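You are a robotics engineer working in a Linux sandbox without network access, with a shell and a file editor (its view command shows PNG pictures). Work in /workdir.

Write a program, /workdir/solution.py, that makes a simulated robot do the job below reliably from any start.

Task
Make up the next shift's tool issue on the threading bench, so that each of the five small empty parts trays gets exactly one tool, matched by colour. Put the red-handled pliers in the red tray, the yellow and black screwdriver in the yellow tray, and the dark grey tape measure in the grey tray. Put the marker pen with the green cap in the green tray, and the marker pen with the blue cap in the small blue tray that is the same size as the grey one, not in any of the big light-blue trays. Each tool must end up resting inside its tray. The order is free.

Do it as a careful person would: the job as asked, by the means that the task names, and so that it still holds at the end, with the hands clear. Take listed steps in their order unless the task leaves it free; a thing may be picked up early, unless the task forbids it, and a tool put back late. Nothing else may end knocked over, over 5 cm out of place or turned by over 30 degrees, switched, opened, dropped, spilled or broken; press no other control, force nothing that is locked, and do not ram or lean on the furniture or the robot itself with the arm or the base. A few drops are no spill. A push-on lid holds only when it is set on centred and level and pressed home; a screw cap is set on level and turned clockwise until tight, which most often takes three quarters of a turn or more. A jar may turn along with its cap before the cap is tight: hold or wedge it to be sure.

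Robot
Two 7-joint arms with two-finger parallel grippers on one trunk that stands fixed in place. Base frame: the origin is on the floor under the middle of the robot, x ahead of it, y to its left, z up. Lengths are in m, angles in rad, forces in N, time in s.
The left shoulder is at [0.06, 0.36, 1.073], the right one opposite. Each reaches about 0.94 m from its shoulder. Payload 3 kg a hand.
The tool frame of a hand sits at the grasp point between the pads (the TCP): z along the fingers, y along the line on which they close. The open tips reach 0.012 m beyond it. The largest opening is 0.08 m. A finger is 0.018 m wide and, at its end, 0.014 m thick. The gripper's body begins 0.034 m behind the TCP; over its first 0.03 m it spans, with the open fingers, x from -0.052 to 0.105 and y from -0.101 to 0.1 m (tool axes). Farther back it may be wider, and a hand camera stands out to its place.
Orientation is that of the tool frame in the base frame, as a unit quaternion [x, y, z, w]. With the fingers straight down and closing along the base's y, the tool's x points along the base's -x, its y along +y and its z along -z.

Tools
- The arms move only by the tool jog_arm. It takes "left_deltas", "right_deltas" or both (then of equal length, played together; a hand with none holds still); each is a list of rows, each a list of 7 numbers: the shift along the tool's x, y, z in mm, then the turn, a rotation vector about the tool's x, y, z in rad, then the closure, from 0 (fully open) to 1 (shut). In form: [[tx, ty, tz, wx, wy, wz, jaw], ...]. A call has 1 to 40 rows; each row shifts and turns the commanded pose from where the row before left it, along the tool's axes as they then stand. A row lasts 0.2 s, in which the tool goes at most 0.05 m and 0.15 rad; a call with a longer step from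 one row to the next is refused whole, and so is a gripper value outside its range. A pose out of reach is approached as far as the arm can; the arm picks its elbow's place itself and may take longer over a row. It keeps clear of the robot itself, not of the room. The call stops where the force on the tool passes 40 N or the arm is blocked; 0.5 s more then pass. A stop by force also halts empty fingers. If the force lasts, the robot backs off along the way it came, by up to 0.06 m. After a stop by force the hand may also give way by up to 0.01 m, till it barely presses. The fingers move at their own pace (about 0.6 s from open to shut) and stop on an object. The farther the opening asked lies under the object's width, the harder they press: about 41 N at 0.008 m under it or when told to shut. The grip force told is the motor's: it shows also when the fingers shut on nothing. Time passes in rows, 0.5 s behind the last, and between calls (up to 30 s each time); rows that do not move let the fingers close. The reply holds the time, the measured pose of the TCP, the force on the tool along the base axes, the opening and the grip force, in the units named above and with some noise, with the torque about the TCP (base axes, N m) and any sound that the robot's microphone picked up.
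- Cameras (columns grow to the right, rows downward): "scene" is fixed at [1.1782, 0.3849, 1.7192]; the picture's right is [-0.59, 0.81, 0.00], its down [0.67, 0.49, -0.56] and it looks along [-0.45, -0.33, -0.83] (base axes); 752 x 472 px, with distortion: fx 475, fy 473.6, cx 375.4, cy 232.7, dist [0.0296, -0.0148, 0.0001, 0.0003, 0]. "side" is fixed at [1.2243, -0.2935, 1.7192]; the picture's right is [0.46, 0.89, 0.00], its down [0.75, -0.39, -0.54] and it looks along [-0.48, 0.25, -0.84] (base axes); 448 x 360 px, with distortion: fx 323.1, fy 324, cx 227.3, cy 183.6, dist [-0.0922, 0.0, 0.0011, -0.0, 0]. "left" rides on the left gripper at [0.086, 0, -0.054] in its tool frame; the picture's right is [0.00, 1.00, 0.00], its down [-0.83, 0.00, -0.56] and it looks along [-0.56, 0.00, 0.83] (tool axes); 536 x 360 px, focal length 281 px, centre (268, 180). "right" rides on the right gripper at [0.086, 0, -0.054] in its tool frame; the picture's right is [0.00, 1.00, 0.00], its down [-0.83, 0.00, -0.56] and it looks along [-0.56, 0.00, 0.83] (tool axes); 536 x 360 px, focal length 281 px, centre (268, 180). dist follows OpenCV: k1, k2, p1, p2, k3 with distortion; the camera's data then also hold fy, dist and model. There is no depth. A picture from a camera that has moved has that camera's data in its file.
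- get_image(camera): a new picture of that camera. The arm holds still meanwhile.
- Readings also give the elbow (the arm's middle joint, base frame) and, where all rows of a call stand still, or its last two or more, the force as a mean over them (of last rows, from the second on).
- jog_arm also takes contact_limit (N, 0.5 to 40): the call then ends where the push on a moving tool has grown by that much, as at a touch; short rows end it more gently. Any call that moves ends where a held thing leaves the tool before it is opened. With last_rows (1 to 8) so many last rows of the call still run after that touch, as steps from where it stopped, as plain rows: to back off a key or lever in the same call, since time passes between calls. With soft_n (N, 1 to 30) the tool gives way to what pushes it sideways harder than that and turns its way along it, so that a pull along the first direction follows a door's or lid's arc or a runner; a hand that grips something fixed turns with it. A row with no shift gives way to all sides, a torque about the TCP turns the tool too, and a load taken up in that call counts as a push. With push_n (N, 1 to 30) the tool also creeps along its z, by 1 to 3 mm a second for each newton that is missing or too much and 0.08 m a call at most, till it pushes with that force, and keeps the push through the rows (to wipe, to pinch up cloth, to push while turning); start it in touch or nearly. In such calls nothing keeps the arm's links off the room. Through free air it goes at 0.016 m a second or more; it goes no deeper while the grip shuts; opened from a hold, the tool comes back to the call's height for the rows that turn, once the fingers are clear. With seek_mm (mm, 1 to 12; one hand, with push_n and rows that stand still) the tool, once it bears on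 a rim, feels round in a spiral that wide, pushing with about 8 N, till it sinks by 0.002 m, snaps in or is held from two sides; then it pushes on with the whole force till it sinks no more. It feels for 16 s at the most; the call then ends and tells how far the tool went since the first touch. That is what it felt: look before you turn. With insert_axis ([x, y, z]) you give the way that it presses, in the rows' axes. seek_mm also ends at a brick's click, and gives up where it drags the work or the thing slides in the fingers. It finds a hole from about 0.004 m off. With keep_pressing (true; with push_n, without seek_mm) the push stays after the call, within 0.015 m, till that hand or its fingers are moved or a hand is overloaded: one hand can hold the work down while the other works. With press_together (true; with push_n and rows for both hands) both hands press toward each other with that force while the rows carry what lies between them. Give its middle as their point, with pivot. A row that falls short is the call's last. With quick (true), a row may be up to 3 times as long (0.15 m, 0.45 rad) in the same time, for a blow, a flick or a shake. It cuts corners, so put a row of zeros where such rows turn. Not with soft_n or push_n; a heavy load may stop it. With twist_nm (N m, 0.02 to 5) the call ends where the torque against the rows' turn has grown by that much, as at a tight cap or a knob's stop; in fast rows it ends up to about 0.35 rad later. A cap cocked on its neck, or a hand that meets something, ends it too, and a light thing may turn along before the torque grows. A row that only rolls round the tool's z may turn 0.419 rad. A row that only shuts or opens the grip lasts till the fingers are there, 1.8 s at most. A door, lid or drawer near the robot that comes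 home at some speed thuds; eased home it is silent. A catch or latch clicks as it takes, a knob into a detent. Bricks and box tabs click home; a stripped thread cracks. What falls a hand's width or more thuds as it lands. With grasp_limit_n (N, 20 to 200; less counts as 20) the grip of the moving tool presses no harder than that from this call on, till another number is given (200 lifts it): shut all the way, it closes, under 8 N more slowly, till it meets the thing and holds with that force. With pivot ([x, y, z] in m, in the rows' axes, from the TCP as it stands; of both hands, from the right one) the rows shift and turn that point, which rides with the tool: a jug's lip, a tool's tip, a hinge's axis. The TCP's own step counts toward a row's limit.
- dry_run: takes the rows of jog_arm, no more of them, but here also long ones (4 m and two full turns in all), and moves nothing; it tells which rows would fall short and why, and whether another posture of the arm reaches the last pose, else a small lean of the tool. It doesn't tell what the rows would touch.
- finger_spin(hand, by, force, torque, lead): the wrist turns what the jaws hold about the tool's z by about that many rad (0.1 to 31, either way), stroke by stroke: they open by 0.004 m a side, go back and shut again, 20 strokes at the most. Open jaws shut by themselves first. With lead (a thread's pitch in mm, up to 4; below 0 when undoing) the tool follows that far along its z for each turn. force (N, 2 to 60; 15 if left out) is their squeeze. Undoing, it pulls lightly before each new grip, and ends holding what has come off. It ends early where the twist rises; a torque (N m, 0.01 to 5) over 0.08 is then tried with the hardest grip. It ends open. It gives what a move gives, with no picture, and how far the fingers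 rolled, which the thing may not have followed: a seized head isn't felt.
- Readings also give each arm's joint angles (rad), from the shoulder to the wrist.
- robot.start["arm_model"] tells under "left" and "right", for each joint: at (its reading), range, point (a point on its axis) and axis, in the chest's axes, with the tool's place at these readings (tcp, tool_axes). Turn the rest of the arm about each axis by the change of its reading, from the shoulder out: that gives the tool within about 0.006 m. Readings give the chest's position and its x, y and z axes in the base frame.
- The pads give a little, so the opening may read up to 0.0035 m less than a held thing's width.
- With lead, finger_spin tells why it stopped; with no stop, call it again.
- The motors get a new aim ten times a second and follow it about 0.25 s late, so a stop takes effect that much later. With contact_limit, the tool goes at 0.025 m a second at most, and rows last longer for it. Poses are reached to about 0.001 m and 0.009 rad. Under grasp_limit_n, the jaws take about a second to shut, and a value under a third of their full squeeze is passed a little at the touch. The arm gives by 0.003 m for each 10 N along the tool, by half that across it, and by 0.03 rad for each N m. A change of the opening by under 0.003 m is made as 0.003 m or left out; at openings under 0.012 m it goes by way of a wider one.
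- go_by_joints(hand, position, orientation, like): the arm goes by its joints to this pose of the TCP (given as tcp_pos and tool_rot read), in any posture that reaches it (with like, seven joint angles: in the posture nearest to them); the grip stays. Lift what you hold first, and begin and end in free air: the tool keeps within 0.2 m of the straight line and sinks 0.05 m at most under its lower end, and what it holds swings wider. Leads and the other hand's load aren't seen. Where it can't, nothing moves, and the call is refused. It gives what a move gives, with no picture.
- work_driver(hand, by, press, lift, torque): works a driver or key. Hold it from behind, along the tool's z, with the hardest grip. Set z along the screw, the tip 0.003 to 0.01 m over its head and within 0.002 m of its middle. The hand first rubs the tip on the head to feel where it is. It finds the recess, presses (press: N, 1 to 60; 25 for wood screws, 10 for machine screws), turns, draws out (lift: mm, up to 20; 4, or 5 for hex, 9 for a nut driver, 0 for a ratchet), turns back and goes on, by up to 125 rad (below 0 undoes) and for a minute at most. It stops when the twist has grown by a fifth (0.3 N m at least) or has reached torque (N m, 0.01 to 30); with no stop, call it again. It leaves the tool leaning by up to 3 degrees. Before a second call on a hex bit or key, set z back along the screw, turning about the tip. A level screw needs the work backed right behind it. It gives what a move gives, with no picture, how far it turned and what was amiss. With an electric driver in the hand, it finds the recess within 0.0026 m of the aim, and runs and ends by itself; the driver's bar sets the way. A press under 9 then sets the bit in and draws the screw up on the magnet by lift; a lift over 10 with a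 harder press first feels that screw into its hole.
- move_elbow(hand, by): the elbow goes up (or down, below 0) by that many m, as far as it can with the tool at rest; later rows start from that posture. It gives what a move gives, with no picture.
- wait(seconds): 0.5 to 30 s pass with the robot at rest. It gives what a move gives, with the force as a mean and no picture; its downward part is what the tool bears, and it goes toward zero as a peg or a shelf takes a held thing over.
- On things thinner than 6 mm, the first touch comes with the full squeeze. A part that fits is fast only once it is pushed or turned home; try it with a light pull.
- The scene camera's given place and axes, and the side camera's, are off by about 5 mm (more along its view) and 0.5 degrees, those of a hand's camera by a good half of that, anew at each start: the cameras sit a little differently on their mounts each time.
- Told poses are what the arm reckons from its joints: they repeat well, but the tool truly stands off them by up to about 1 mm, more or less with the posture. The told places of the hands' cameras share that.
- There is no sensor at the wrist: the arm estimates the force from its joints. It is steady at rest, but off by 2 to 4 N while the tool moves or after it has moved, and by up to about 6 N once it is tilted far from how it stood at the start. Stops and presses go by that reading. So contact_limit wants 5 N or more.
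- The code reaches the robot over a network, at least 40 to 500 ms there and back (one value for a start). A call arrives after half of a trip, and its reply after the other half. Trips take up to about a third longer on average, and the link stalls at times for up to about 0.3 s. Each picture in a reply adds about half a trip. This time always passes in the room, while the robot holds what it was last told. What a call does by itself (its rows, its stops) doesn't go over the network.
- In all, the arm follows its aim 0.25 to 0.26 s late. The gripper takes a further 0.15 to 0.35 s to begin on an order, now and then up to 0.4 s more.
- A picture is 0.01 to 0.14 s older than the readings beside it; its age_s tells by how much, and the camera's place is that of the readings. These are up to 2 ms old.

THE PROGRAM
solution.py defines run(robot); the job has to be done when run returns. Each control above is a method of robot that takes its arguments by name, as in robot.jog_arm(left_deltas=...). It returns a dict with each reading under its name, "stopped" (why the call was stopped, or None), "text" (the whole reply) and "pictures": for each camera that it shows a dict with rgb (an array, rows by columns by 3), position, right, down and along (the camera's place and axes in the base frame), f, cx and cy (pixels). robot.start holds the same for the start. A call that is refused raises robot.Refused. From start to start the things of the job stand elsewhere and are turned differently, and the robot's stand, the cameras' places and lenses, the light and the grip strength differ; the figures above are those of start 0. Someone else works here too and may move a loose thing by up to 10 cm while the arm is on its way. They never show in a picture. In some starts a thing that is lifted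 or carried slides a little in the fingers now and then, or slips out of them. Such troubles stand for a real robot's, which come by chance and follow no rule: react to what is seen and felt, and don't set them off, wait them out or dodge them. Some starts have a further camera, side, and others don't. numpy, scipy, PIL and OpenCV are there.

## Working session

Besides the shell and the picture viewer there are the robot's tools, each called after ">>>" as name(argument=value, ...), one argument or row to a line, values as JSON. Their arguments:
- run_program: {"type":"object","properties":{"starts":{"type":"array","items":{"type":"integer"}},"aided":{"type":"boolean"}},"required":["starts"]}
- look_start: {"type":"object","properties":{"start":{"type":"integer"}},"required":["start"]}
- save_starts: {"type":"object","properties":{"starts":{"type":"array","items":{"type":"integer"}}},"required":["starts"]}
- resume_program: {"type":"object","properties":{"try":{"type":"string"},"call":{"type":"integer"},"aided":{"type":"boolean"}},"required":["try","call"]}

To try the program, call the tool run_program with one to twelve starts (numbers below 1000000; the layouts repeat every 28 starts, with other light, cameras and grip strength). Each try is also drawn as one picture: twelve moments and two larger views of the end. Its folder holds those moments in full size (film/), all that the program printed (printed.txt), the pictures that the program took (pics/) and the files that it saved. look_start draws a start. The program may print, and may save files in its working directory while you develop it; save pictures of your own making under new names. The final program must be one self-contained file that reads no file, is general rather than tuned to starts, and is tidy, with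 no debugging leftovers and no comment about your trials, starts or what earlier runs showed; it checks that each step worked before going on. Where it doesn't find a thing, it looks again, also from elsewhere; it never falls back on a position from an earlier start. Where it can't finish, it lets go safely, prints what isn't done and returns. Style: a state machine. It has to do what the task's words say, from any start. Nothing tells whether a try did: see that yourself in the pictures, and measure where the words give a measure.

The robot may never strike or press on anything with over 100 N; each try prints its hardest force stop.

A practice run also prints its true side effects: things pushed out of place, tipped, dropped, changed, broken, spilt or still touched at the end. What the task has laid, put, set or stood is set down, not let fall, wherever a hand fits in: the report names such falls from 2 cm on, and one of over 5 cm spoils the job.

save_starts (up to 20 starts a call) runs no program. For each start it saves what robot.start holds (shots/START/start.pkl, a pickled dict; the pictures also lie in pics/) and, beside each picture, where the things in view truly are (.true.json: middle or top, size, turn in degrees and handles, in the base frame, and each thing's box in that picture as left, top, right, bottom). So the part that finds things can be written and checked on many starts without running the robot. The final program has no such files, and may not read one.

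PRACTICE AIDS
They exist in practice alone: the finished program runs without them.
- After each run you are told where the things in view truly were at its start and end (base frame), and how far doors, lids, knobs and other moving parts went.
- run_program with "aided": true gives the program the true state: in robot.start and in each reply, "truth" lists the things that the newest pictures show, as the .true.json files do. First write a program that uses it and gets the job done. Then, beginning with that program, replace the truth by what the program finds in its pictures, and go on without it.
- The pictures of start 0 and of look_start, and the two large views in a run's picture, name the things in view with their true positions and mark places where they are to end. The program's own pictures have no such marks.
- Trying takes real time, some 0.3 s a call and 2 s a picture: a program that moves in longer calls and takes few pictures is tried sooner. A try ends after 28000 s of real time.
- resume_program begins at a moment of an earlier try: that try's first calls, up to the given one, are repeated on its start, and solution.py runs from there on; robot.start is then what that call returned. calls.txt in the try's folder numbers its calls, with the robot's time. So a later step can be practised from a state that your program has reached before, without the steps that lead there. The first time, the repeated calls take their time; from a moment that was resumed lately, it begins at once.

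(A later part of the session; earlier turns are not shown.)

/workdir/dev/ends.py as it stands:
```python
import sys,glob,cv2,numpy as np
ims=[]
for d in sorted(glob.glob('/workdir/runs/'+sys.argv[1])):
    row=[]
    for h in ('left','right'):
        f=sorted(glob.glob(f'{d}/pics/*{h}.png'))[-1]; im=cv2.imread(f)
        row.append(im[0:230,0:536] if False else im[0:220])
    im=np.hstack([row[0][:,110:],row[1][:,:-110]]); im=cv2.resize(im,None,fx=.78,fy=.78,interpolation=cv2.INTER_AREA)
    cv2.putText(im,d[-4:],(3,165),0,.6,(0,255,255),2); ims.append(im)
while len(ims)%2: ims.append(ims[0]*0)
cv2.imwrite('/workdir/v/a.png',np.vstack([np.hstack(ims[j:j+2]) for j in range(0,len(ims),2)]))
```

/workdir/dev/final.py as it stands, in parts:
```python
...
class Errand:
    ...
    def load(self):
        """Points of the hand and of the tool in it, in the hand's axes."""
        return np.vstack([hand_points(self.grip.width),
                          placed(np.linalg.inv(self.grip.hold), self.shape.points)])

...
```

>>> run_program(
  starts=[1032,1033,1034,1035,48213,173906,265541,390877,517342,608159,744020,931768],
)

```text
start 1032: the program ran to its end; ended at 462 s after 185 calls; force stops 0; side effects: none; picture: runs/030_start1032/film.png
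truly, at the start (base frame, m): pliers middle [0.74, -0.364, 0.758], turned -123.0 degrees; parts tray middle [0.938, -0.389, 0.77], turned -84.0 degrees; cross screwdriver middle [0.69, -0.04, 0.761], turned 128.0 degrees; parts tray middle [0.858, -0.156, 0.77], turned 1.0 degrees; marker pen middle [0.724, 0.184, 0.759], turned 101.0 degrees; parts tray middle [0.88, 0.0, 0.775], turned 0.0 degrees; tape measure middle [0.645, 0.193, 0.783], turned -122.0 degrees; parts tray middle [0.88, 0.16, 0.775], turned 0.0 degrees; marker pen middle [0.637, 0.409, 0.759], turned -109.0 degrees; parts tray middle [0.832, 0.418, 0.775], turned -99.0 degrees
truly, at the end (base frame, m): pliers middle [0.927, -0.389, 0.762], turned 120.0 degrees; parts tray middle [0.94, -0.387, 0.77], turned -84.0 degrees; cross screwdriver middle [0.85, -0.165, 0.765], turned 166.0 degrees; parts tray middle [0.858, -0.156, 0.77], turned 1.0 degrees; marker pen middle [0.863, -0.003, 0.762], turned 149.0 degrees; parts tray middle [0.88, 0.0, 0.775], turned 0.0 degrees; tape measure middle [0.871, 0.178, 0.788], turned 4.0 degrees; parts tray middle [0.888, 0.164, 0.775], turned -5.0 degrees; marker pen middle [0.817, 0.436, 0.763], turned -98.0 degrees; parts tray middle [0.836, 0.432, 0.775], turned -99.0 degrees
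Each tool rests in its tray.

start 1033: the program ran to its end; ended at 293 s after 125 calls; force stops 0; side effects: none; picture: runs/030_start1033/film.png
truly, at the start (base frame, m): pliers middle [0.785, -0.474, 0.758], turned 85.0 degrees; parts tray middle [0.916, -0.365, 0.77], turned -96.0 degrees; cross screwdriver middle [0.654, -0.265, 0.761], turned 54.0 degrees; parts tray middle [0.88, -0.16, 0.77], turned 0.0 degrees; marker pen middle [0.699, -0.088, 0.759], turned -79.0 degrees; parts tray middle [0.88, 0.0, 0.775], turned 0.0 degrees; tape measure middle [0.626, -0.001, 0.783], turned -99.0 degrees; parts tray middle [0.88, 0.16, 0.775], turned 0.0 degrees; marker pen middle [0.663, 0.406, 0.759], turned 42.0 degrees; parts tray middle [0.867, 0.353, 0.775], turned -160.0 degrees
truly, at the end (base frame, m): pliers middle [0.922, -0.37, 0.762], turned -78.0 degrees; parts tray middle [0.916, -0.364, 0.77], turned -95.0 degrees; cross screwdriver middle [0.88, -0.166, 0.765], turned -4.0 degrees; parts tray middle [0.88, -0.16, 0.77], turned 0.0 degrees; marker pen middle [0.861, 0.006, 0.762], turned -151.0 degrees; parts tray middle [0.88, 0.0, 0.775], turned 0.0 degrees; tape measure middle [0.842, 0.17, 0.787], turned 1.0 degrees; parts tray middle [0.88, 0.16, 0.775], turned 0.0 degrees; marker pen middle [0.851, 0.347, 0.763], turned -17.0 degrees; parts tray middle [0.867, 0.353, 0.775], turned -160.0 degrees
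Each tool rests in its tray.

start 1034: the program ran to its end; ended at 282 s after 125 calls; force stops 0; side effects: none; picture: runs/030_start1034/film.png
truly, at the start (base frame, m): pliers middle [0.704, -0.435, 0.758], turned 26.0 degrees; parts tray middle [0.915, -0.303, 0.77], turned 105.0 degrees; cross screwdriver middle [0.663, -0.11, 0.761], turned 19.0 degrees; parts tray middle [0.863, -0.111, 0.77], turned -178.0 degrees; marker pen middle [0.748, 0.101, 0.759], turned 83.0 degrees; parts tray middle [0.88, 0.05, 0.775], turned 0.0 degrees; tape measure middle [0.622, -0.003, 0.783], turned 91.0 degrees; parts tray middle [0.88, 0.21, 0.775], turned 0.0 degrees; marker pen middle [0.652, 0.402, 0.759], turned -92.0 degrees; parts tray middle [0.839, 0.475, 0.775], turned 113.0 degrees
truly, at the end (base frame, m): pliers middle [0.917, -0.31, 0.762], turned -54.0 degrees; parts tray middle [0.915, -0.303, 0.77], turned 105.0 degrees; cross screwdriver middle [0.86, -0.097, 0.765], turned 22.0 degrees; parts tray middle [0.863, -0.111, 0.77], turned -178.0 degrees; marker pen middle [0.87, 0.065, 0.763], turned -5.0 degrees; parts tray middle [0.88, 0.05, 0.775], turned 0.0 degrees; tape measure middle [0.848, 0.215, 0.787], turned -178.0 degrees; parts tray middle [0.88, 0.21, 0.775], turned 0.0 degrees; marker pen middle [0.819, 0.466, 0.763], turned -73.0 degrees; parts tray middle [0.839, 0.475, 0.775], turned 113.0 degrees; insulating sleeve middle [0.813, -0.7, 0.823], turned -151.0 degrees; insulating sleeve middle [0.868, -0.696, 0.823], turned 115.0 degrees
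Each tool rests in its tray.

start 1035: the program ran to its end; ended at 337 s after 140 calls; force stops 0; side effects: none; picture: runs/030_start1035/film.png
truly, at the start (base frame, m): pliers middle [0.707, -0.448, 0.758], turned -30.0 degrees; parts tray middle [0.906, -0.374, 0.77], turned -7.0 degrees; cross screwdriver middle [0.7, -0.16, 0.761], turned -90.0 degrees; parts tray middle [0.88, -0.16, 0.77], turned 0.0 degrees; marker pen middle [0.724, 0.036, 0.759], turned 80.0 degrees; parts tray middle [0.88, 0.0, 0.775], turned 0.0 degrees; tape measure middle [0.634, 0.086, 0.783], turned 69.0 degrees; parts tray middle [0.88, 0.16, 0.775], turned 0.0 degrees; marker pen middle [0.627, 0.444, 0.759], turned -88.0 degrees; parts tray middle [0.847, 0.348, 0.775], turned -101.0 degrees
truly, at the end (base frame, m): pliers middle [0.908, -0.369, 0.762], turned 174.0 degrees; parts tray middle [0.906, -0.374, 0.77], turned -7.0 degrees; cross screwdriver middle [0.878, -0.178, 0.765], turned -18.0 degrees; parts tray middle [0.88, -0.16, 0.77], turned 0.0 degrees; marker pen middle [0.864, -0.003, 0.763], turned 22.0 degrees; parts tray middle [0.88, 0.0, 0.775], turned 0.0 degrees; tape measure middle [0.841, 0.169, 0.787], turned 5.0 degrees; parts tray middle [0.88, 0.16, 0.775], turned 0.0 degrees; marker pen middle [0.826, 0.352, 0.763], turned -100.0 degrees; parts tray middle [0.847, 0.348, 0.775], turned -101.0 degrees
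Each tool rests in its tray.

start 48213: the program ran to its end; ended at 340 s after 140 calls; force stops 0; side effects: none; picture: runs/030_start48213/film.png
truly, at the start (base frame, m): pliers middle [0.785, -0.474, 0.758], turned 85.0 degrees; parts tray middle [0.916, -0.365, 0.77], turned -96.0 degrees; cross screwdriver middle [0.654, -0.265, 0.761], turned 54.0 degrees; parts tray middle [0.88, -0.16, 0.77], turned 0.0 degrees; marker pen middle [0.699, -0.088, 0.759], turned -79.0 degrees; parts tray middle [0.88, 0.0, 0.775], turned 0.0 degrees; tape measure middle [0.626, -0.001, 0.783], turned -99.0 degrees; parts tray middle [0.88, 0.16, 0.775], turned 0.0 degrees; marker pen middle [0.663, 0.406, 0.759], turned 42.0 degrees; parts tray middle [0.867, 0.353, 0.775], turned -160.0 degrees
truly, at the end (base frame, m): pliers middle [0.917, -0.37, 0.762], turned -74.0 degrees; parts tray middle [0.916, -0.365, 0.77], turned -96.0 degrees; cross screwdriver middle [0.883, -0.162, 0.765], turned 1.0 degrees; parts tray middle [0.88, -0.16, 0.77], turned 0.0 degrees; marker pen middle [0.871, 0.01, 0.763], turned -7.0 degrees; parts tray middle [0.88, 0.0, 0.775], turned 0.0 degrees; tape measure middle [0.843, 0.167, 0.787], turned 1.0 degrees; parts tray middle [0.88, 0.16, 0.775], turned 0.0 degrees; marker pen middle [0.857, 0.348, 0.763], turned -13.0 degrees; parts tray middle [0.867, 0.353, 0.775], turned -160.0 degrees
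Each tool rests in its tray.

start 173906: the program ran to its end; ended at 319 s after 139 calls; force stops 0; side effects: none; picture: runs/030_start173906/film.png
truly, at the start (base frame, m): pliers middle [0.704, -0.434, 0.758], turned 26.0 degrees; parts tray middle [0.915, -0.303, 0.77], turned 105.0 degrees; cross screwdriver middle [0.663, -0.11, 0.761], turned 20.0 degrees; parts tray middle [0.863, -0.111, 0.77], turned -178.0 degrees; marker pen middle [0.748, 0.101, 0.759], turned 83.0 degrees; parts tray middle [0.88, 0.05, 0.775], turned 0.0 degrees; tape measure middle [0.622, -0.003, 0.783], turned 91.0 degrees; parts tray middle [0.88, 0.21, 0.775], turned 0.0 degrees; marker pen middle [0.652, 0.402, 0.759], turned -92.0 degrees; parts tray middle [0.839, 0.475, 0.775], turned 113.0 degrees
truly, at the end (base frame, m): pliers middle [0.914, -0.307, 0.762], turned -51.0 degrees; parts tray middle [0.915, -0.303, 0.77], turned 105.0 degrees; cross screwdriver middle [0.863, -0.099, 0.765], turned 21.0 degrees; parts tray middle [0.863, -0.111, 0.77], turned -178.0 degrees; marker pen middle [0.871, 0.061, 0.763], turned -8.0 degrees; parts tray middle [0.88, 0.05, 0.775], turned 0.0 degrees; tape measure middle [0.845, 0.216, 0.787], turned -180.0 degrees; parts tray middle [0.88, 0.21, 0.775], turned 0.0 degrees; marker pen middle [0.821, 0.469, 0.763], turned -67.0 degrees; parts tray middle [0.839, 0.475, 0.775], turned 113.0 degrees; insulating sleeve middle [0.813, -0.7, 0.823], turned -151.0 degrees; insulating sleeve middle [0.868, -0.696, 0.823], turned 115.0 degrees
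Each tool rests in its tray.

start 265541: the program ran to its end; ended at 290 s after 124 calls; force stops 0; side effects: none; picture: runs/030_start265541/film.png
truly, at the start (base frame, m): pliers middle [0.778, -0.409, 0.758], turned 3.0 degrees; parts tray middle [0.88, -0.26, 0.77], turned 0.0 degrees; cross screwdriver middle [0.697, -0.153, 0.761], turned -45.0 degrees; parts tray middle [0.937, -0.104, 0.77], turned -173.0 degrees; marker pen middle [0.742, 0.049, 0.759], turned -79.0 degrees; parts tray middle [0.88, 0.05, 0.775], turned 0.0 degrees; tape measure middle [0.637, 0.068, 0.783], turned -75.0 degrees; parts tray middle [0.88, 0.21, 0.775], turned 0.0 degrees; marker pen middle [0.771, 0.567, 0.759], turned -109.0 degrees; parts tray middle [0.919, 0.418, 0.775], turned -108.0 degrees
truly, at the end (base frame, m): pliers middle [0.879, -0.269, 0.762], turned 0.0 degrees; parts tray middle [0.88, -0.26, 0.77], turned 0.0 degrees; cross screwdriver middle [0.931, -0.101, 0.765], turned 12.0 degrees; parts tray middle [0.937, -0.104, 0.77], turned -173.0 degrees; marker pen middle [0.867, 0.053, 0.763], turned -15.0 degrees; parts tray middle [0.88, 0.05, 0.775], turned 0.0 degrees; tape measure middle [0.847, 0.216, 0.787], turned 2.0 degrees; parts tray middle [0.88, 0.21, 0.775], turned 0.0 degrees; marker pen middle [0.914, 0.403, 0.762], turned -140.0 degrees; parts tray middle [0.919, 0.418, 0.775], turned -108.0 degrees; insulating sleeve middle [0.813, -0.7, 0.823], turned -151.0 degrees; insulating sleeve middle [0.868, -0.696, 0.823], turned 115.0 degrees
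Each tool rests in its tray.

start 390877: the program ran to its end; ended at 325 s after 125 calls; force stops 0; side effects: none; picture: runs/030_start390877/film.png
truly, at the start (base frame, m): pliers middle [0.785, -0.474, 0.758], turned 85.0 degrees; parts tray middle [0.916, -0.365, 0.77], turned -96.0 degrees; cross screwdriver middle [0.654, -0.265, 0.761], turned 54.0 degrees; parts tray middle [0.88, -0.16, 0.77], turned 0.0 degrees; marker pen middle [0.699, -0.088, 0.759], turned -79.0 degrees; parts tray middle [0.88, 0.0, 0.775], turned 0.0 degrees; tape measure middle [0.626, -0.001, 0.783], turned -99.0 degrees; parts tray middle [0.88, 0.16, 0.775], turned 0.0 degrees; marker pen middle [0.663, 0.406, 0.759], turned 42.0 degrees; parts tray middle [0.867, 0.353, 0.775], turned -160.0 degrees
truly, at the end (base frame, m): pliers middle [0.916, -0.371, 0.762], turned -74.0 degrees; parts tray middle [0.916, -0.365, 0.77], turned -96.0 degrees; cross screwdriver middle [0.881, -0.163, 0.765], turned 0.0 degrees; parts tray middle [0.88, -0.16, 0.77], turned 0.0 degrees; marker pen middle [0.87, -0.002, 0.762], turned -171.0 degrees; parts tray middle [0.88, 0.0, 0.775], turned 0.0 degrees; tape measure middle [0.846, 0.168, 0.787], turned 1.0 degrees; parts tray middle [0.88, 0.16, 0.775], turned 0.0 degrees; marker pen middle [0.859, 0.349, 0.763], turned -13.0 degrees; parts tray middle [0.867, 0.353, 0.775], turned -160.0 degrees
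Each tool rests in its tray.

start 517342: the program ran to its end; ended at 290 s after 141 calls; force stops 0; side effects: none; picture: runs/030_start517342/film.png
truly, at the start (base frame, m): pliers middle [0.67, -0.444, 0.758], turned -59.0 degrees; parts tray middle [0.838, -0.348, 0.77], turned -111.0 degrees; cross screwdriver middle [0.626, -0.042, 0.761], turned 94.0 degrees; parts tray middle [0.88, -0.16, 0.77], turned 0.0 degrees; marker pen middle [0.705, -0.185, 0.759], turned 156.0 degrees; parts tray middle [0.88, 0.0, 0.775], turned 0.0 degrees; tape measure middle [0.66, 0.265, 0.783], turned 113.0 degrees; parts tray middle [0.88, 0.16, 0.775], turned 0.0 degrees; marker pen middle [0.836, 0.499, 0.759], turned 75.0 degrees; parts tray middle [0.88, 0.32, 0.775], turned 0.0 degrees
truly, at the end (base frame, m): pliers middle [0.834, -0.345, 0.762], turned -111.0 degrees; parts tray middle [0.838, -0.348, 0.77], turned -111.0 degrees; cross screwdriver middle [0.878, -0.173, 0.765], turned -13.0 degrees; parts tray middle [0.88, -0.16, 0.77], turned 0.0 degrees; marker pen middle [0.871, 0.012, 0.763], turned 173.0 degrees; parts tray middle [0.88, 0.0, 0.775], turned 0.0 degrees; tape measure middle [0.849, 0.165, 0.787], turned -179.0 degrees; parts tray middle [0.88, 0.16, 0.775], turned 0.0 degrees; marker pen middle [0.86, 0.319, 0.763], turned 42.0 degrees; parts tray middle [0.88, 0.32, 0.775], turned 0.0 degrees
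Each tool rests in its tray.

start 608159: the program ran to its end; ended at 336 s after 137 calls; force stops 0; side effects: none; picture: runs/030_start608159/film.png
truly, at the start (base frame, m): pliers middle [0.707, -0.448, 0.758], turned -30.0 degrees; parts tray middle [0.906, -0.374, 0.77], turned -7.0 degrees; cross screwdriver middle [0.7, -0.16, 0.761], turned -90.0 degrees; parts tray middle [0.88, -0.16, 0.77], turned 0.0 degrees; marker pen middle [0.724, 0.036, 0.759], turned 80.0 degrees; parts tray middle [0.88, 0.0, 0.775], turned 0.0 degrees; tape measure middle [0.634, 0.086, 0.783], turned 69.0 degrees; parts tray middle [0.88, 0.16, 0.775], turned 0.0 degrees; marker pen middle [0.627, 0.444, 0.759], turned -88.0 degrees; parts tray middle [0.847, 0.348, 0.775], turned -101.0 degrees
truly, at the end (base frame, m): pliers middle [0.908, -0.366, 0.762], turned 174.0 degrees; parts tray middle [0.906, -0.374, 0.77], turned -7.0 degrees; cross screwdriver middle [0.875, -0.178, 0.765], turned -19.0 degrees; parts tray middle [0.88, -0.16, 0.77], turned 0.0 degrees; marker pen middle [0.872, 0.015, 0.764], turned -10.0 degrees; parts tray middle [0.88, 0.0, 0.775], turned 0.0 degrees; tape measure middle [0.848, 0.165, 0.787], turned -179.0 degrees; parts tray middle [0.88, 0.16, 0.775], turned 0.0 degrees; marker pen middle [0.827, 0.35, 0.763], turned -102.0 degrees; parts tray middle [0.847, 0.348, 0.775], turned -101.0 degrees
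Each tool rests in its tray.

start 744020: the program ran to its end; ended at 290 s after 125 calls; force stops 0; side effects: none; picture: runs/030_start744020/film.png
truly, at the start (base frame, m): pliers middle [0.632, -0.402, 0.758], turned 97.0 degrees; parts tray middle [0.825, -0.35, 0.77], turned -108.0 degrees; cross screwdriver middle [0.647, -0.152, 0.761], turned -114.0 degrees; parts tray middle [0.88, -0.16, 0.77], turned 0.0 degrees; marker pen middle [0.709, 0.021, 0.759], turned 109.0 degrees; parts tray middle [0.88, 0.0, 0.775], turned 0.0 degrees; tape measure middle [0.661, 0.203, 0.783], turned 126.0 degrees; parts tray middle [0.88, 0.16, 0.775], turned 0.0 degrees; marker pen middle [0.836, 0.507, 0.759], turned 64.0 degrees; parts tray middle [0.88, 0.32, 0.775], turned 0.0 degrees
truly, at the end (base frame, m): pliers middle [0.819, -0.346, 0.762], turned -108.0 degrees; parts tray middle [0.825, -0.349, 0.77], turned -108.0 degrees; cross screwdriver middle [0.876, -0.18, 0.765], turned -18.0 degrees; parts tray middle [0.88, -0.16, 0.77], turned 0.0 degrees; marker pen middle [0.874, 0.009, 0.763], turned 172.0 degrees; parts tray middle [0.88, 0.0, 0.775], turned 0.0 degrees; tape measure middle [0.84, 0.168, 0.787], turned -179.0 degrees; parts tray middle [0.88, 0.16, 0.775], turned 0.0 degrees; marker pen middle [0.872, 0.335, 0.763], turned -2.0 degrees; parts tray middle [0.88, 0.32, 0.775], turned 0.0 degrees
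Each tool rests in its tray.

start 931768: the program ran to its end; ended at 358 s after 158 calls; force stops 0; side effects: none; picture: runs/030_start931768/film.png
truly, at the start (base frame, m): pliers middle [0.702, -0.385, 0.758], turned -54.0 degrees; parts tray middle [0.923, -0.39, 0.77], turned 166.0 degrees; cross screwdriver middle [0.67, -0.198, 0.761], turned 103.0 degrees; parts tray middle [0.88, -0.16, 0.77], turned 0.0 degrees; marker pen middle [0.672, -0.069, 0.759], turned -18.0 degrees; parts tray middle [0.88, 0.0, 0.775], turned 0.0 degrees; tape measure middle [0.712, 0.128, 0.783], turned -32.0 degrees; parts tray middle [0.88, 0.16, 0.775], turned 0.0 degrees; marker pen middle [0.739, 0.338, 0.759], turned -98.0 degrees; parts tray middle [0.918, 0.367, 0.775], turned -116.0 degrees
truly, at the end (base frame, m): pliers middle [0.92, -0.396, 0.762], turned -14.0 degrees; parts tray middle [0.923, -0.39, 0.77], turned 166.0 degrees; cross screwdriver middle [0.881, -0.163, 0.765], turned -2.0 degrees; parts tray middle [0.88, -0.16, 0.77], turned 0.0 degrees; marker pen middle [0.875, 0.013, 0.763], turned -3.0 degrees; parts tray middle [0.88, 0.0, 0.775], turned 0.0 degrees; tape measure middle [0.843, 0.171, 0.787], turned -1.0 degrees; parts tray middle [0.88, 0.16, 0.775], turned 0.0 degrees; marker pen middle [0.911, 0.349, 0.763], turned -152.0 degrees; parts tray middle [0.918, 0.367, 0.775], turned -116.0 degrees
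Each tool rests in its tray.
```

```bash
cd /workdir; python dev/ends.py '029_*'; cp v/a.png v/ends029.png; python dev/ends.py '030_*'; cp v/a.png v/ends030.png; head -40 runs/029_start1029/calls.txt | cut -c1-220
```

```text
1 1.7 s jog_arm
2 1.8 s get_image
3 2.0 s get_image
4 5.3 s jog_arm
5 5.4 s get_image
6 5.6 s get_image
7 8.9 s jog_arm
8 9.0 s get_image
9 9.2 s get_image
10 11.7 s jog_arm
11 11.8 s get_image
12 11.9 s get_image
13 16.1 s jog_arm
14 16.2 s get_image
15 16.4 s get_image
16 18.4 s jog_arm
17 18.5 s get_image
18 18.7 s get_image
19 33.1 s jog_arm
20 33.2 s get_image
21 34.4 s jog_arm
22 37.0 s jog_arm
23 39.8 s jog_arm
24 41.3 s jog_arm
25 41.4 s get_image
26 45.0 s jog_arm
27 47.5 s jog_arm
28 47.6 s get_image
29 50.1 s jog_arm
30 54.5 s jog_arm
31 57.2 s jog_arm
32 58.4 s jog_arm
33 59.9 s jog_arm
34 62.6 s jog_arm
35 62.7 s get_image
36 62.9 s get_image
37 65.0 s jog_arm
38 65.1 s get_image
39 65.3 s get_image
40 79.8 s jog_arm
```

View /workdir/v/ends029.png

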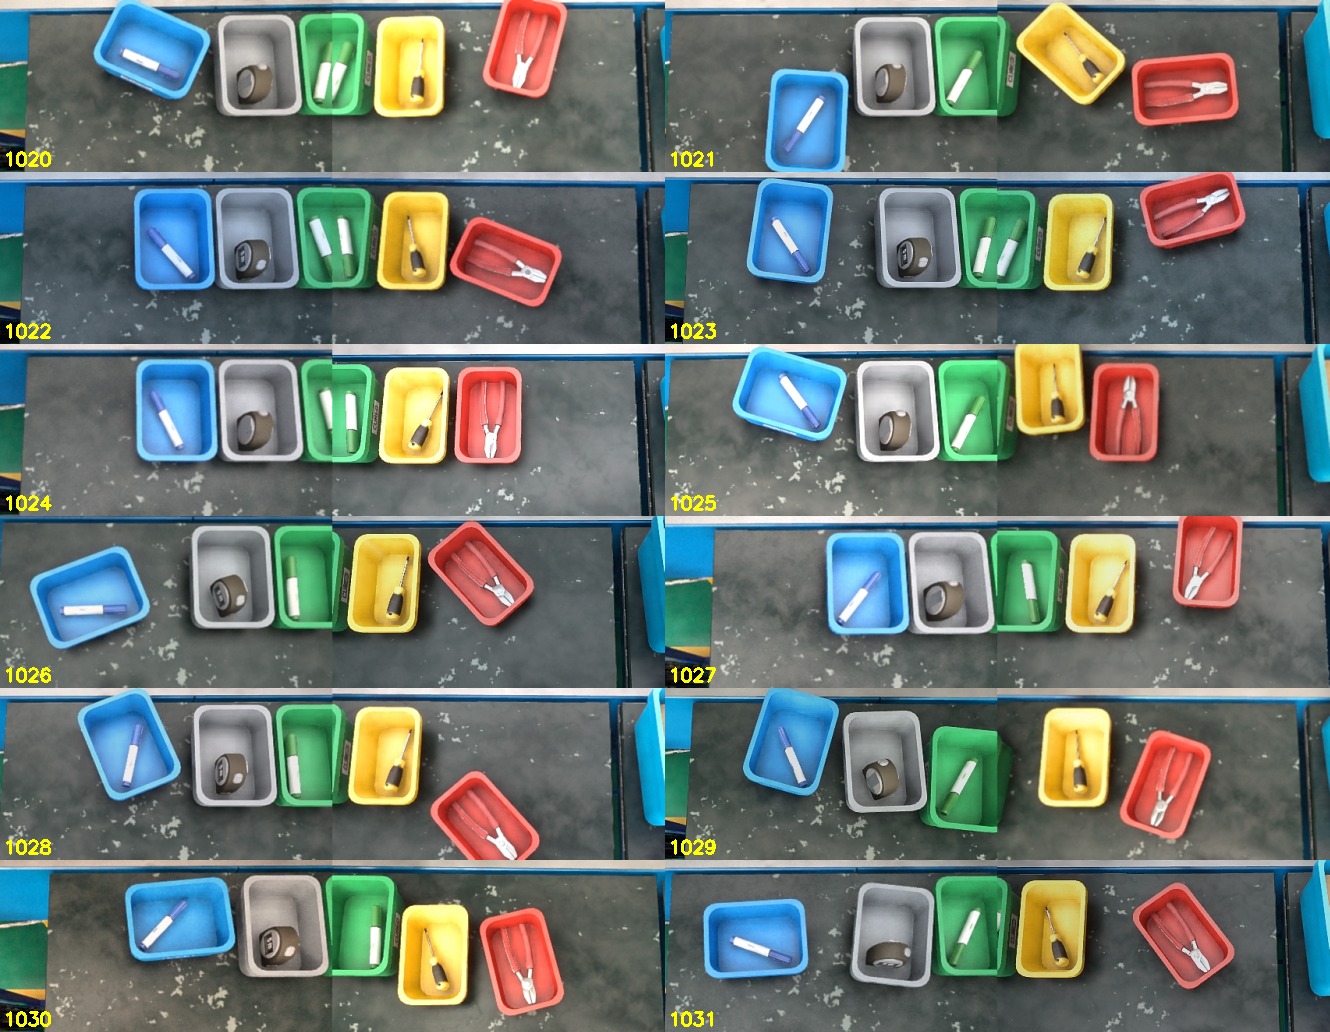

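View /workdir/v/ends030.png

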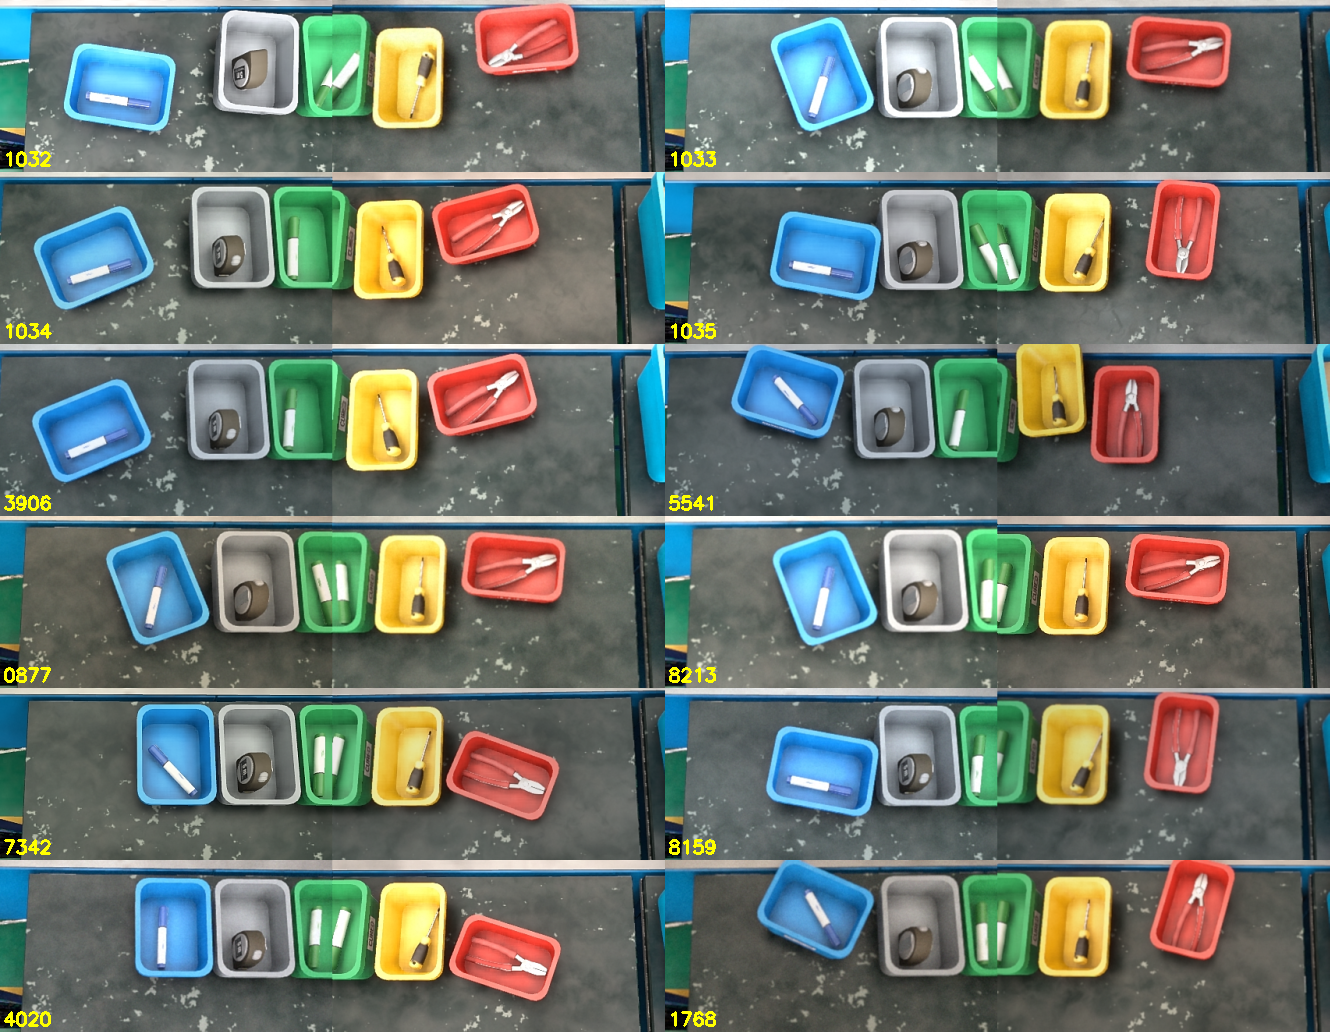

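```bash
cd /workdir; md5sum solution.py dev/final.py runs/028_start1008/solution.py runs/030_start931768/solution.py; ls runs/030_start1032/pics | head -8; cat runs/030_start1032/pics/$(ls runs/030_start1032/pics | grep json | sed -n 20p); grep -v "jog_arm$\|get_image$" runs/0{28,29,30}_*/calls.txt | head -20; cat runs/0{28,29,30}_*/printed.txt | sort | uniq -c
```

```text
4ca29850b974e40f588bd40d9aa7b0d2  solution.py
4ca29850b974e40f588bd40d9aa7b0d2  dev/final.py
4ca29850b974e40f588bd40d9aa7b0d2  runs/028_start1008/solution.py
4ca29850b974e40f588bd40d9aa7b0d2  runs/030_start931768/solution.py
000_left.json
000_left.png
000_right.json
000_right.png
000_scene.json
000_scene.png
000_side.json
000_side.png
{"position": [0.6912, -0.1605, 1.2068], "right": [-0.0006, -1.0, 0.0001], "down": [-0.9946, 0.0005, -0.1037], "along": [0.1037, -0.0001, -0.9946], "f": 280.9, "cx": 268.0, "cy": 180.0, "age_s": 0.056}runs/028_start1008/calls.txt:61 132.8 s go_by_joints
runs/028_start1008/calls.txt:83 187.1 s go_by_joints
runs/028_start1008/calls.txt:140 335.4 s go_by_joints
runs/028_start1009/calls.txt:56 118.3 s go_by_joints
runs/028_start1009/calls.txt:110 257.4 s go_by_joints
runs/028_start1009/calls.txt:132 308.2 s go_by_joints
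runs/028_start1010/calls.txt:77 179.4 s go_by_joints
runs/028_start1010/calls.txt:99 240.9 s go_by_joints
runs/028_start1011/calls.txt:77 180.0 s go_by_joints
runs/028_start1011/calls.txt:99 240.8 s go_by_joints
runs/028_start1012/calls.txt:61 151.3 s go_by_joints
runs/028_start1012/calls.txt:137 379.1 s go_by_joints
runs/028_start1013/calls.txt:61 117.5 s go_by_joints
runs/028_start1013/calls.txt:141 303.9 s go_by_joints
runs/028_start1014/calls.txt:61 133.8 s go_by_joints
runs/028_start1014/calls.txt:83 190.4 s go_by_joints
runs/028_start1014/calls.txt:105 243.3 s go_by_joints
runs/028_start1016/calls.txt:61 126.8 s go_by_joints
runs/028_start1016/calls.txt:83 184.2 s go_by_joints
runs/028_start1016/calls.txt:119 273.4 s go_by_joints
     36 Each tool rests in its tray.
```

```bash
cd /workdir; cat > dev/seq.py <<'EOF'
import glob,re,json,os,numpy as np
def errands(d):
    calls=[l.split()[-1] for l in open(d+'/calls.txt') if l.strip()]
    pics=[f for f in sorted(glob.glob(d+'/pics/*.png')) if not os.path.basename(f).startswith('000')]
    s=''; at=[]
    for c in calls:
        if c=='go_by_joints': continue
        if c=='get_image':
            f=pics.pop(0); j=json.load(open(f[:-3]+'json'))
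            s+='S' if j['position'][2]>1.15 and f.endswith(('left.png','right.png')) else 'i'; at.append(f)
        else: s+='j'; at.append(None)
    return s,at
if __name__=='__main__':
    for d in sorted(glob.glob('runs/028_*')+glob.glob('runs/029_*')+glob.glob('runs/030_*')):
        s,at=errands(d); parts=[p for p in re.split(r'(?:j{1,2}SS)+',s)[1:] if p]
        print(d.split('start')[1],len(parts),' '.join('ok' if re.fullmatch(r'jij{4}ij{2,3}ij{4,6}',p) else p for p in parts))
EOF
python dev/seq.py
```

```text
1008 6 ok ok ok ok jijjjjj ok
1009 7 jijjjjijjijjjjijjjj jijj jijj ok ok ok ok
1010 6 ok ok jijjjjijj ok jijjjjijjijjjijjjijjjj ok
1011 7 ok jijjjjijj ok ok ok jijjj ok
1012 6 ok ok ok jijjj ok ok
1013 6 ok ok ok ok jijjjjijj ok
1014 5 ok ok ok ok ok
1015 6 ok ok ok ok jijjjjijj ok
1016 6 ok ok ok jijjjjj ok ok
1017 5 ok ok ok ok ok
1018 9 jiijiijii ok jiijiijii ok jjijjjjijjijjjj jijjjjijj jiijiijii ok ok
1019 5 ok ok ok ok ok
1020 6 ok ok jijjjjijj ok ok ok
1021 5 ok ok ok ok ok
1022 5 ok ok ok ok ok
1023 5 ok ok jjijjjjijjijjjj ok ok
1024 6 ok ok ok ok jijjjjijj ok
1025 6 ok ok ok ok jijjjjj ok
1026 5 ok ok ok ok ok
1027 9 ok ok jijjj jijjjjijj jijjjjijj ok ok jijjjjijj ok
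1028 5 ok ok ok ok ok
1029 11 ok jijjjjj ok ok jijjjjij jijjjjijj jijjjjijj ok jijjjjij jijjjjij ok
1030 6 ok ok ok jijjj ok ok
1031 5 ok ok ok ok ok
1032 9 jijjjjijj ok ok ok jijjj ok jijjj jijjjjijjj ok
1033 5 ok ok ok ok ok
1034 5 ok ok ok ok ok
1035 6 ok ok ok ok jijjjjj ok
173906 6 ok ok jijjjjj ok ok ok
265541 5 ok ok ok ok ok
390877 5 ok ok ok ok ok
48213 6 ok ok ok jijjjjj ok ok
517342 6 ok ok ok jijjjjj ok ok
608159 6 ok jijjj ok ok ok ok
744020 5 ok ok ok ok ok
931768 7 ok ok ok jijjjjijj jijjjjijj ok ok
```

```bash
cd /workdir; cat > dev/odd.py <<'EOF'
import sys,cv2; sys.path.insert(0,'dev')
from seq import *
rows=[]
for n in sys.argv[1:]:
    d=glob.glob(f'runs/0[23]?_start{n}')[-1]; s,at=errands(d)
    sv=[m for m in re.finditer(r'(?:j{1,2}SS)+',s)]
    for a,b in zip(sv,sv[1:]):
        p=s[a.end():b.start()]
        if re.fullmatch(r'jijjjjij{1,3}',p):
            fs=[f for f in at[a.end():b.start()] if f]; hand=fs[0].split('_')[-1]
            y=json.load(open(fs[0][:-3]+'json'))['position'][1]
            pick=lambda m:min([f for f in at[m.start():m.end()] if f and f.endswith(hand)][-2:],key=lambda f:abs(json.load(open(f[:-3]+'json'))['position'][1]-y))
            ims=[cv2.resize(cv2.imread(f)[:h],(220,148),interpolation=cv2.INTER_AREA) for f,h in ((pick(a),360),(fs[1],360),(pick(b),360))]
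            cv2.putText(ims[0],n,(3,142),0,.5,(0,255,255),2); rows.append(np.hstack(ims))
while len(rows)%2: rows.append(rows[0]*0)
cv2.imwrite('v/a.png',np.vstack([np.hstack(rows[j:j+2]) for j in range(0,len(rows),2)])); print(len(rows))
EOF
python dev/odd.py 1010 1011 1013 1015 1018 1020 1024 1027 1029 1032 931768
```

```text
20
```

View /workdir/v/a.png

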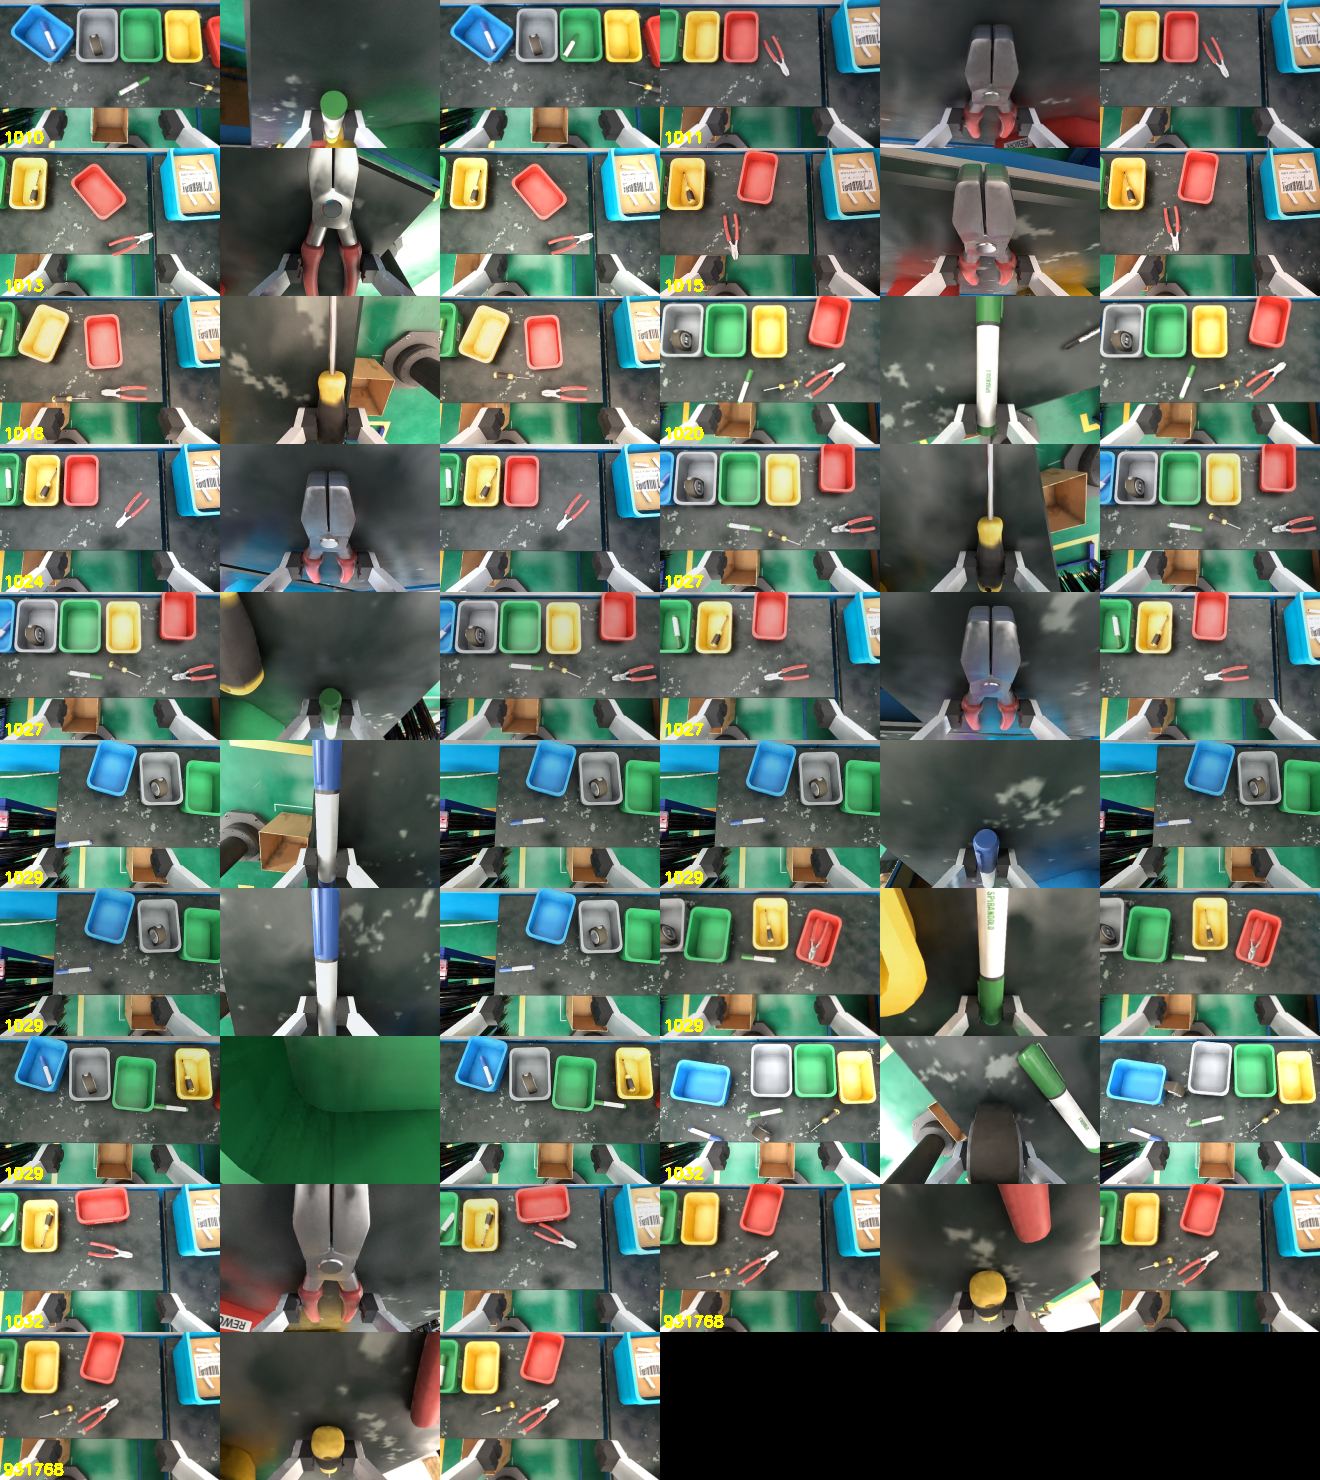

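```bash
cd /workdir; cat > dev/odd2.py <<'EOF'
import sys,cv2; sys.path.insert(0,'dev')
from seq import *
ims=[]
for n,lo,hi in (('1009',0,2),('1010',2,4)):
    d=glob.glob(f'runs/028_start{n}')[-1]; s,at=errands(d); sv=list(re.finditer(r'(?:j{1,2}SS)+',s))
    a,b=sv[lo],sv[hi]; fs=[f for f in at[a.end()-6:b.end()] if f and (f.endswith('left.png') or (n=='1010' and json.load(open(f[:-3]+'json'))['position'][2]<1.15))][:12]
    row=[]
    for f in fs:
        im=cv2.resize(cv2.imread(f),(330,222),interpolation=cv2.INTER_AREA); cv2.putText(im,n+' '+os.path.basename(f)[:-4],(3,214),0,.5,(0,255,255),2); row.append(im)
    while len(row)%4: row.append(row[0]*0)
    ims+=row
cv2.imwrite('v/a.png',np.vstack([np.hstack(ims[j:j+4]) for j in range(0,len(ims),4)]))
EOF
python dev/odd2.py; awk 'length>100' solution.py | wc -l; grep -n -i "trial\|start [0-9]\|layout\|debug\|earlier" solution.py
```

```text
0
```

View /workdir/v/a.png

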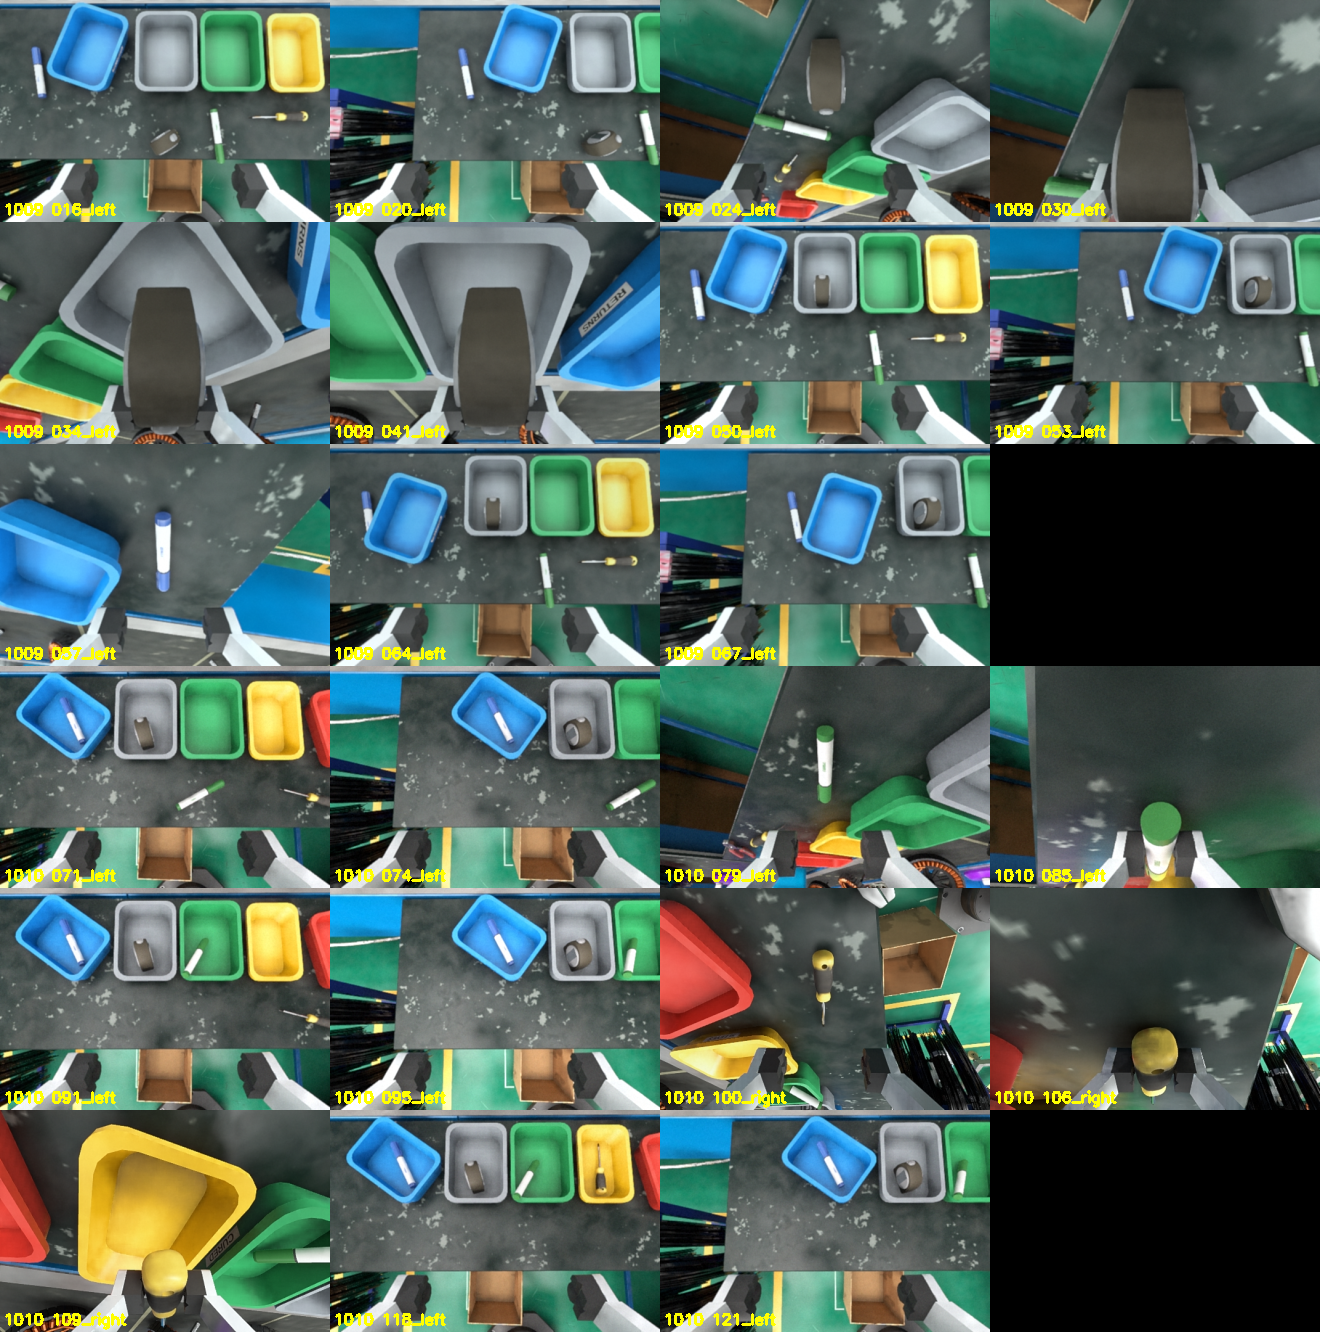

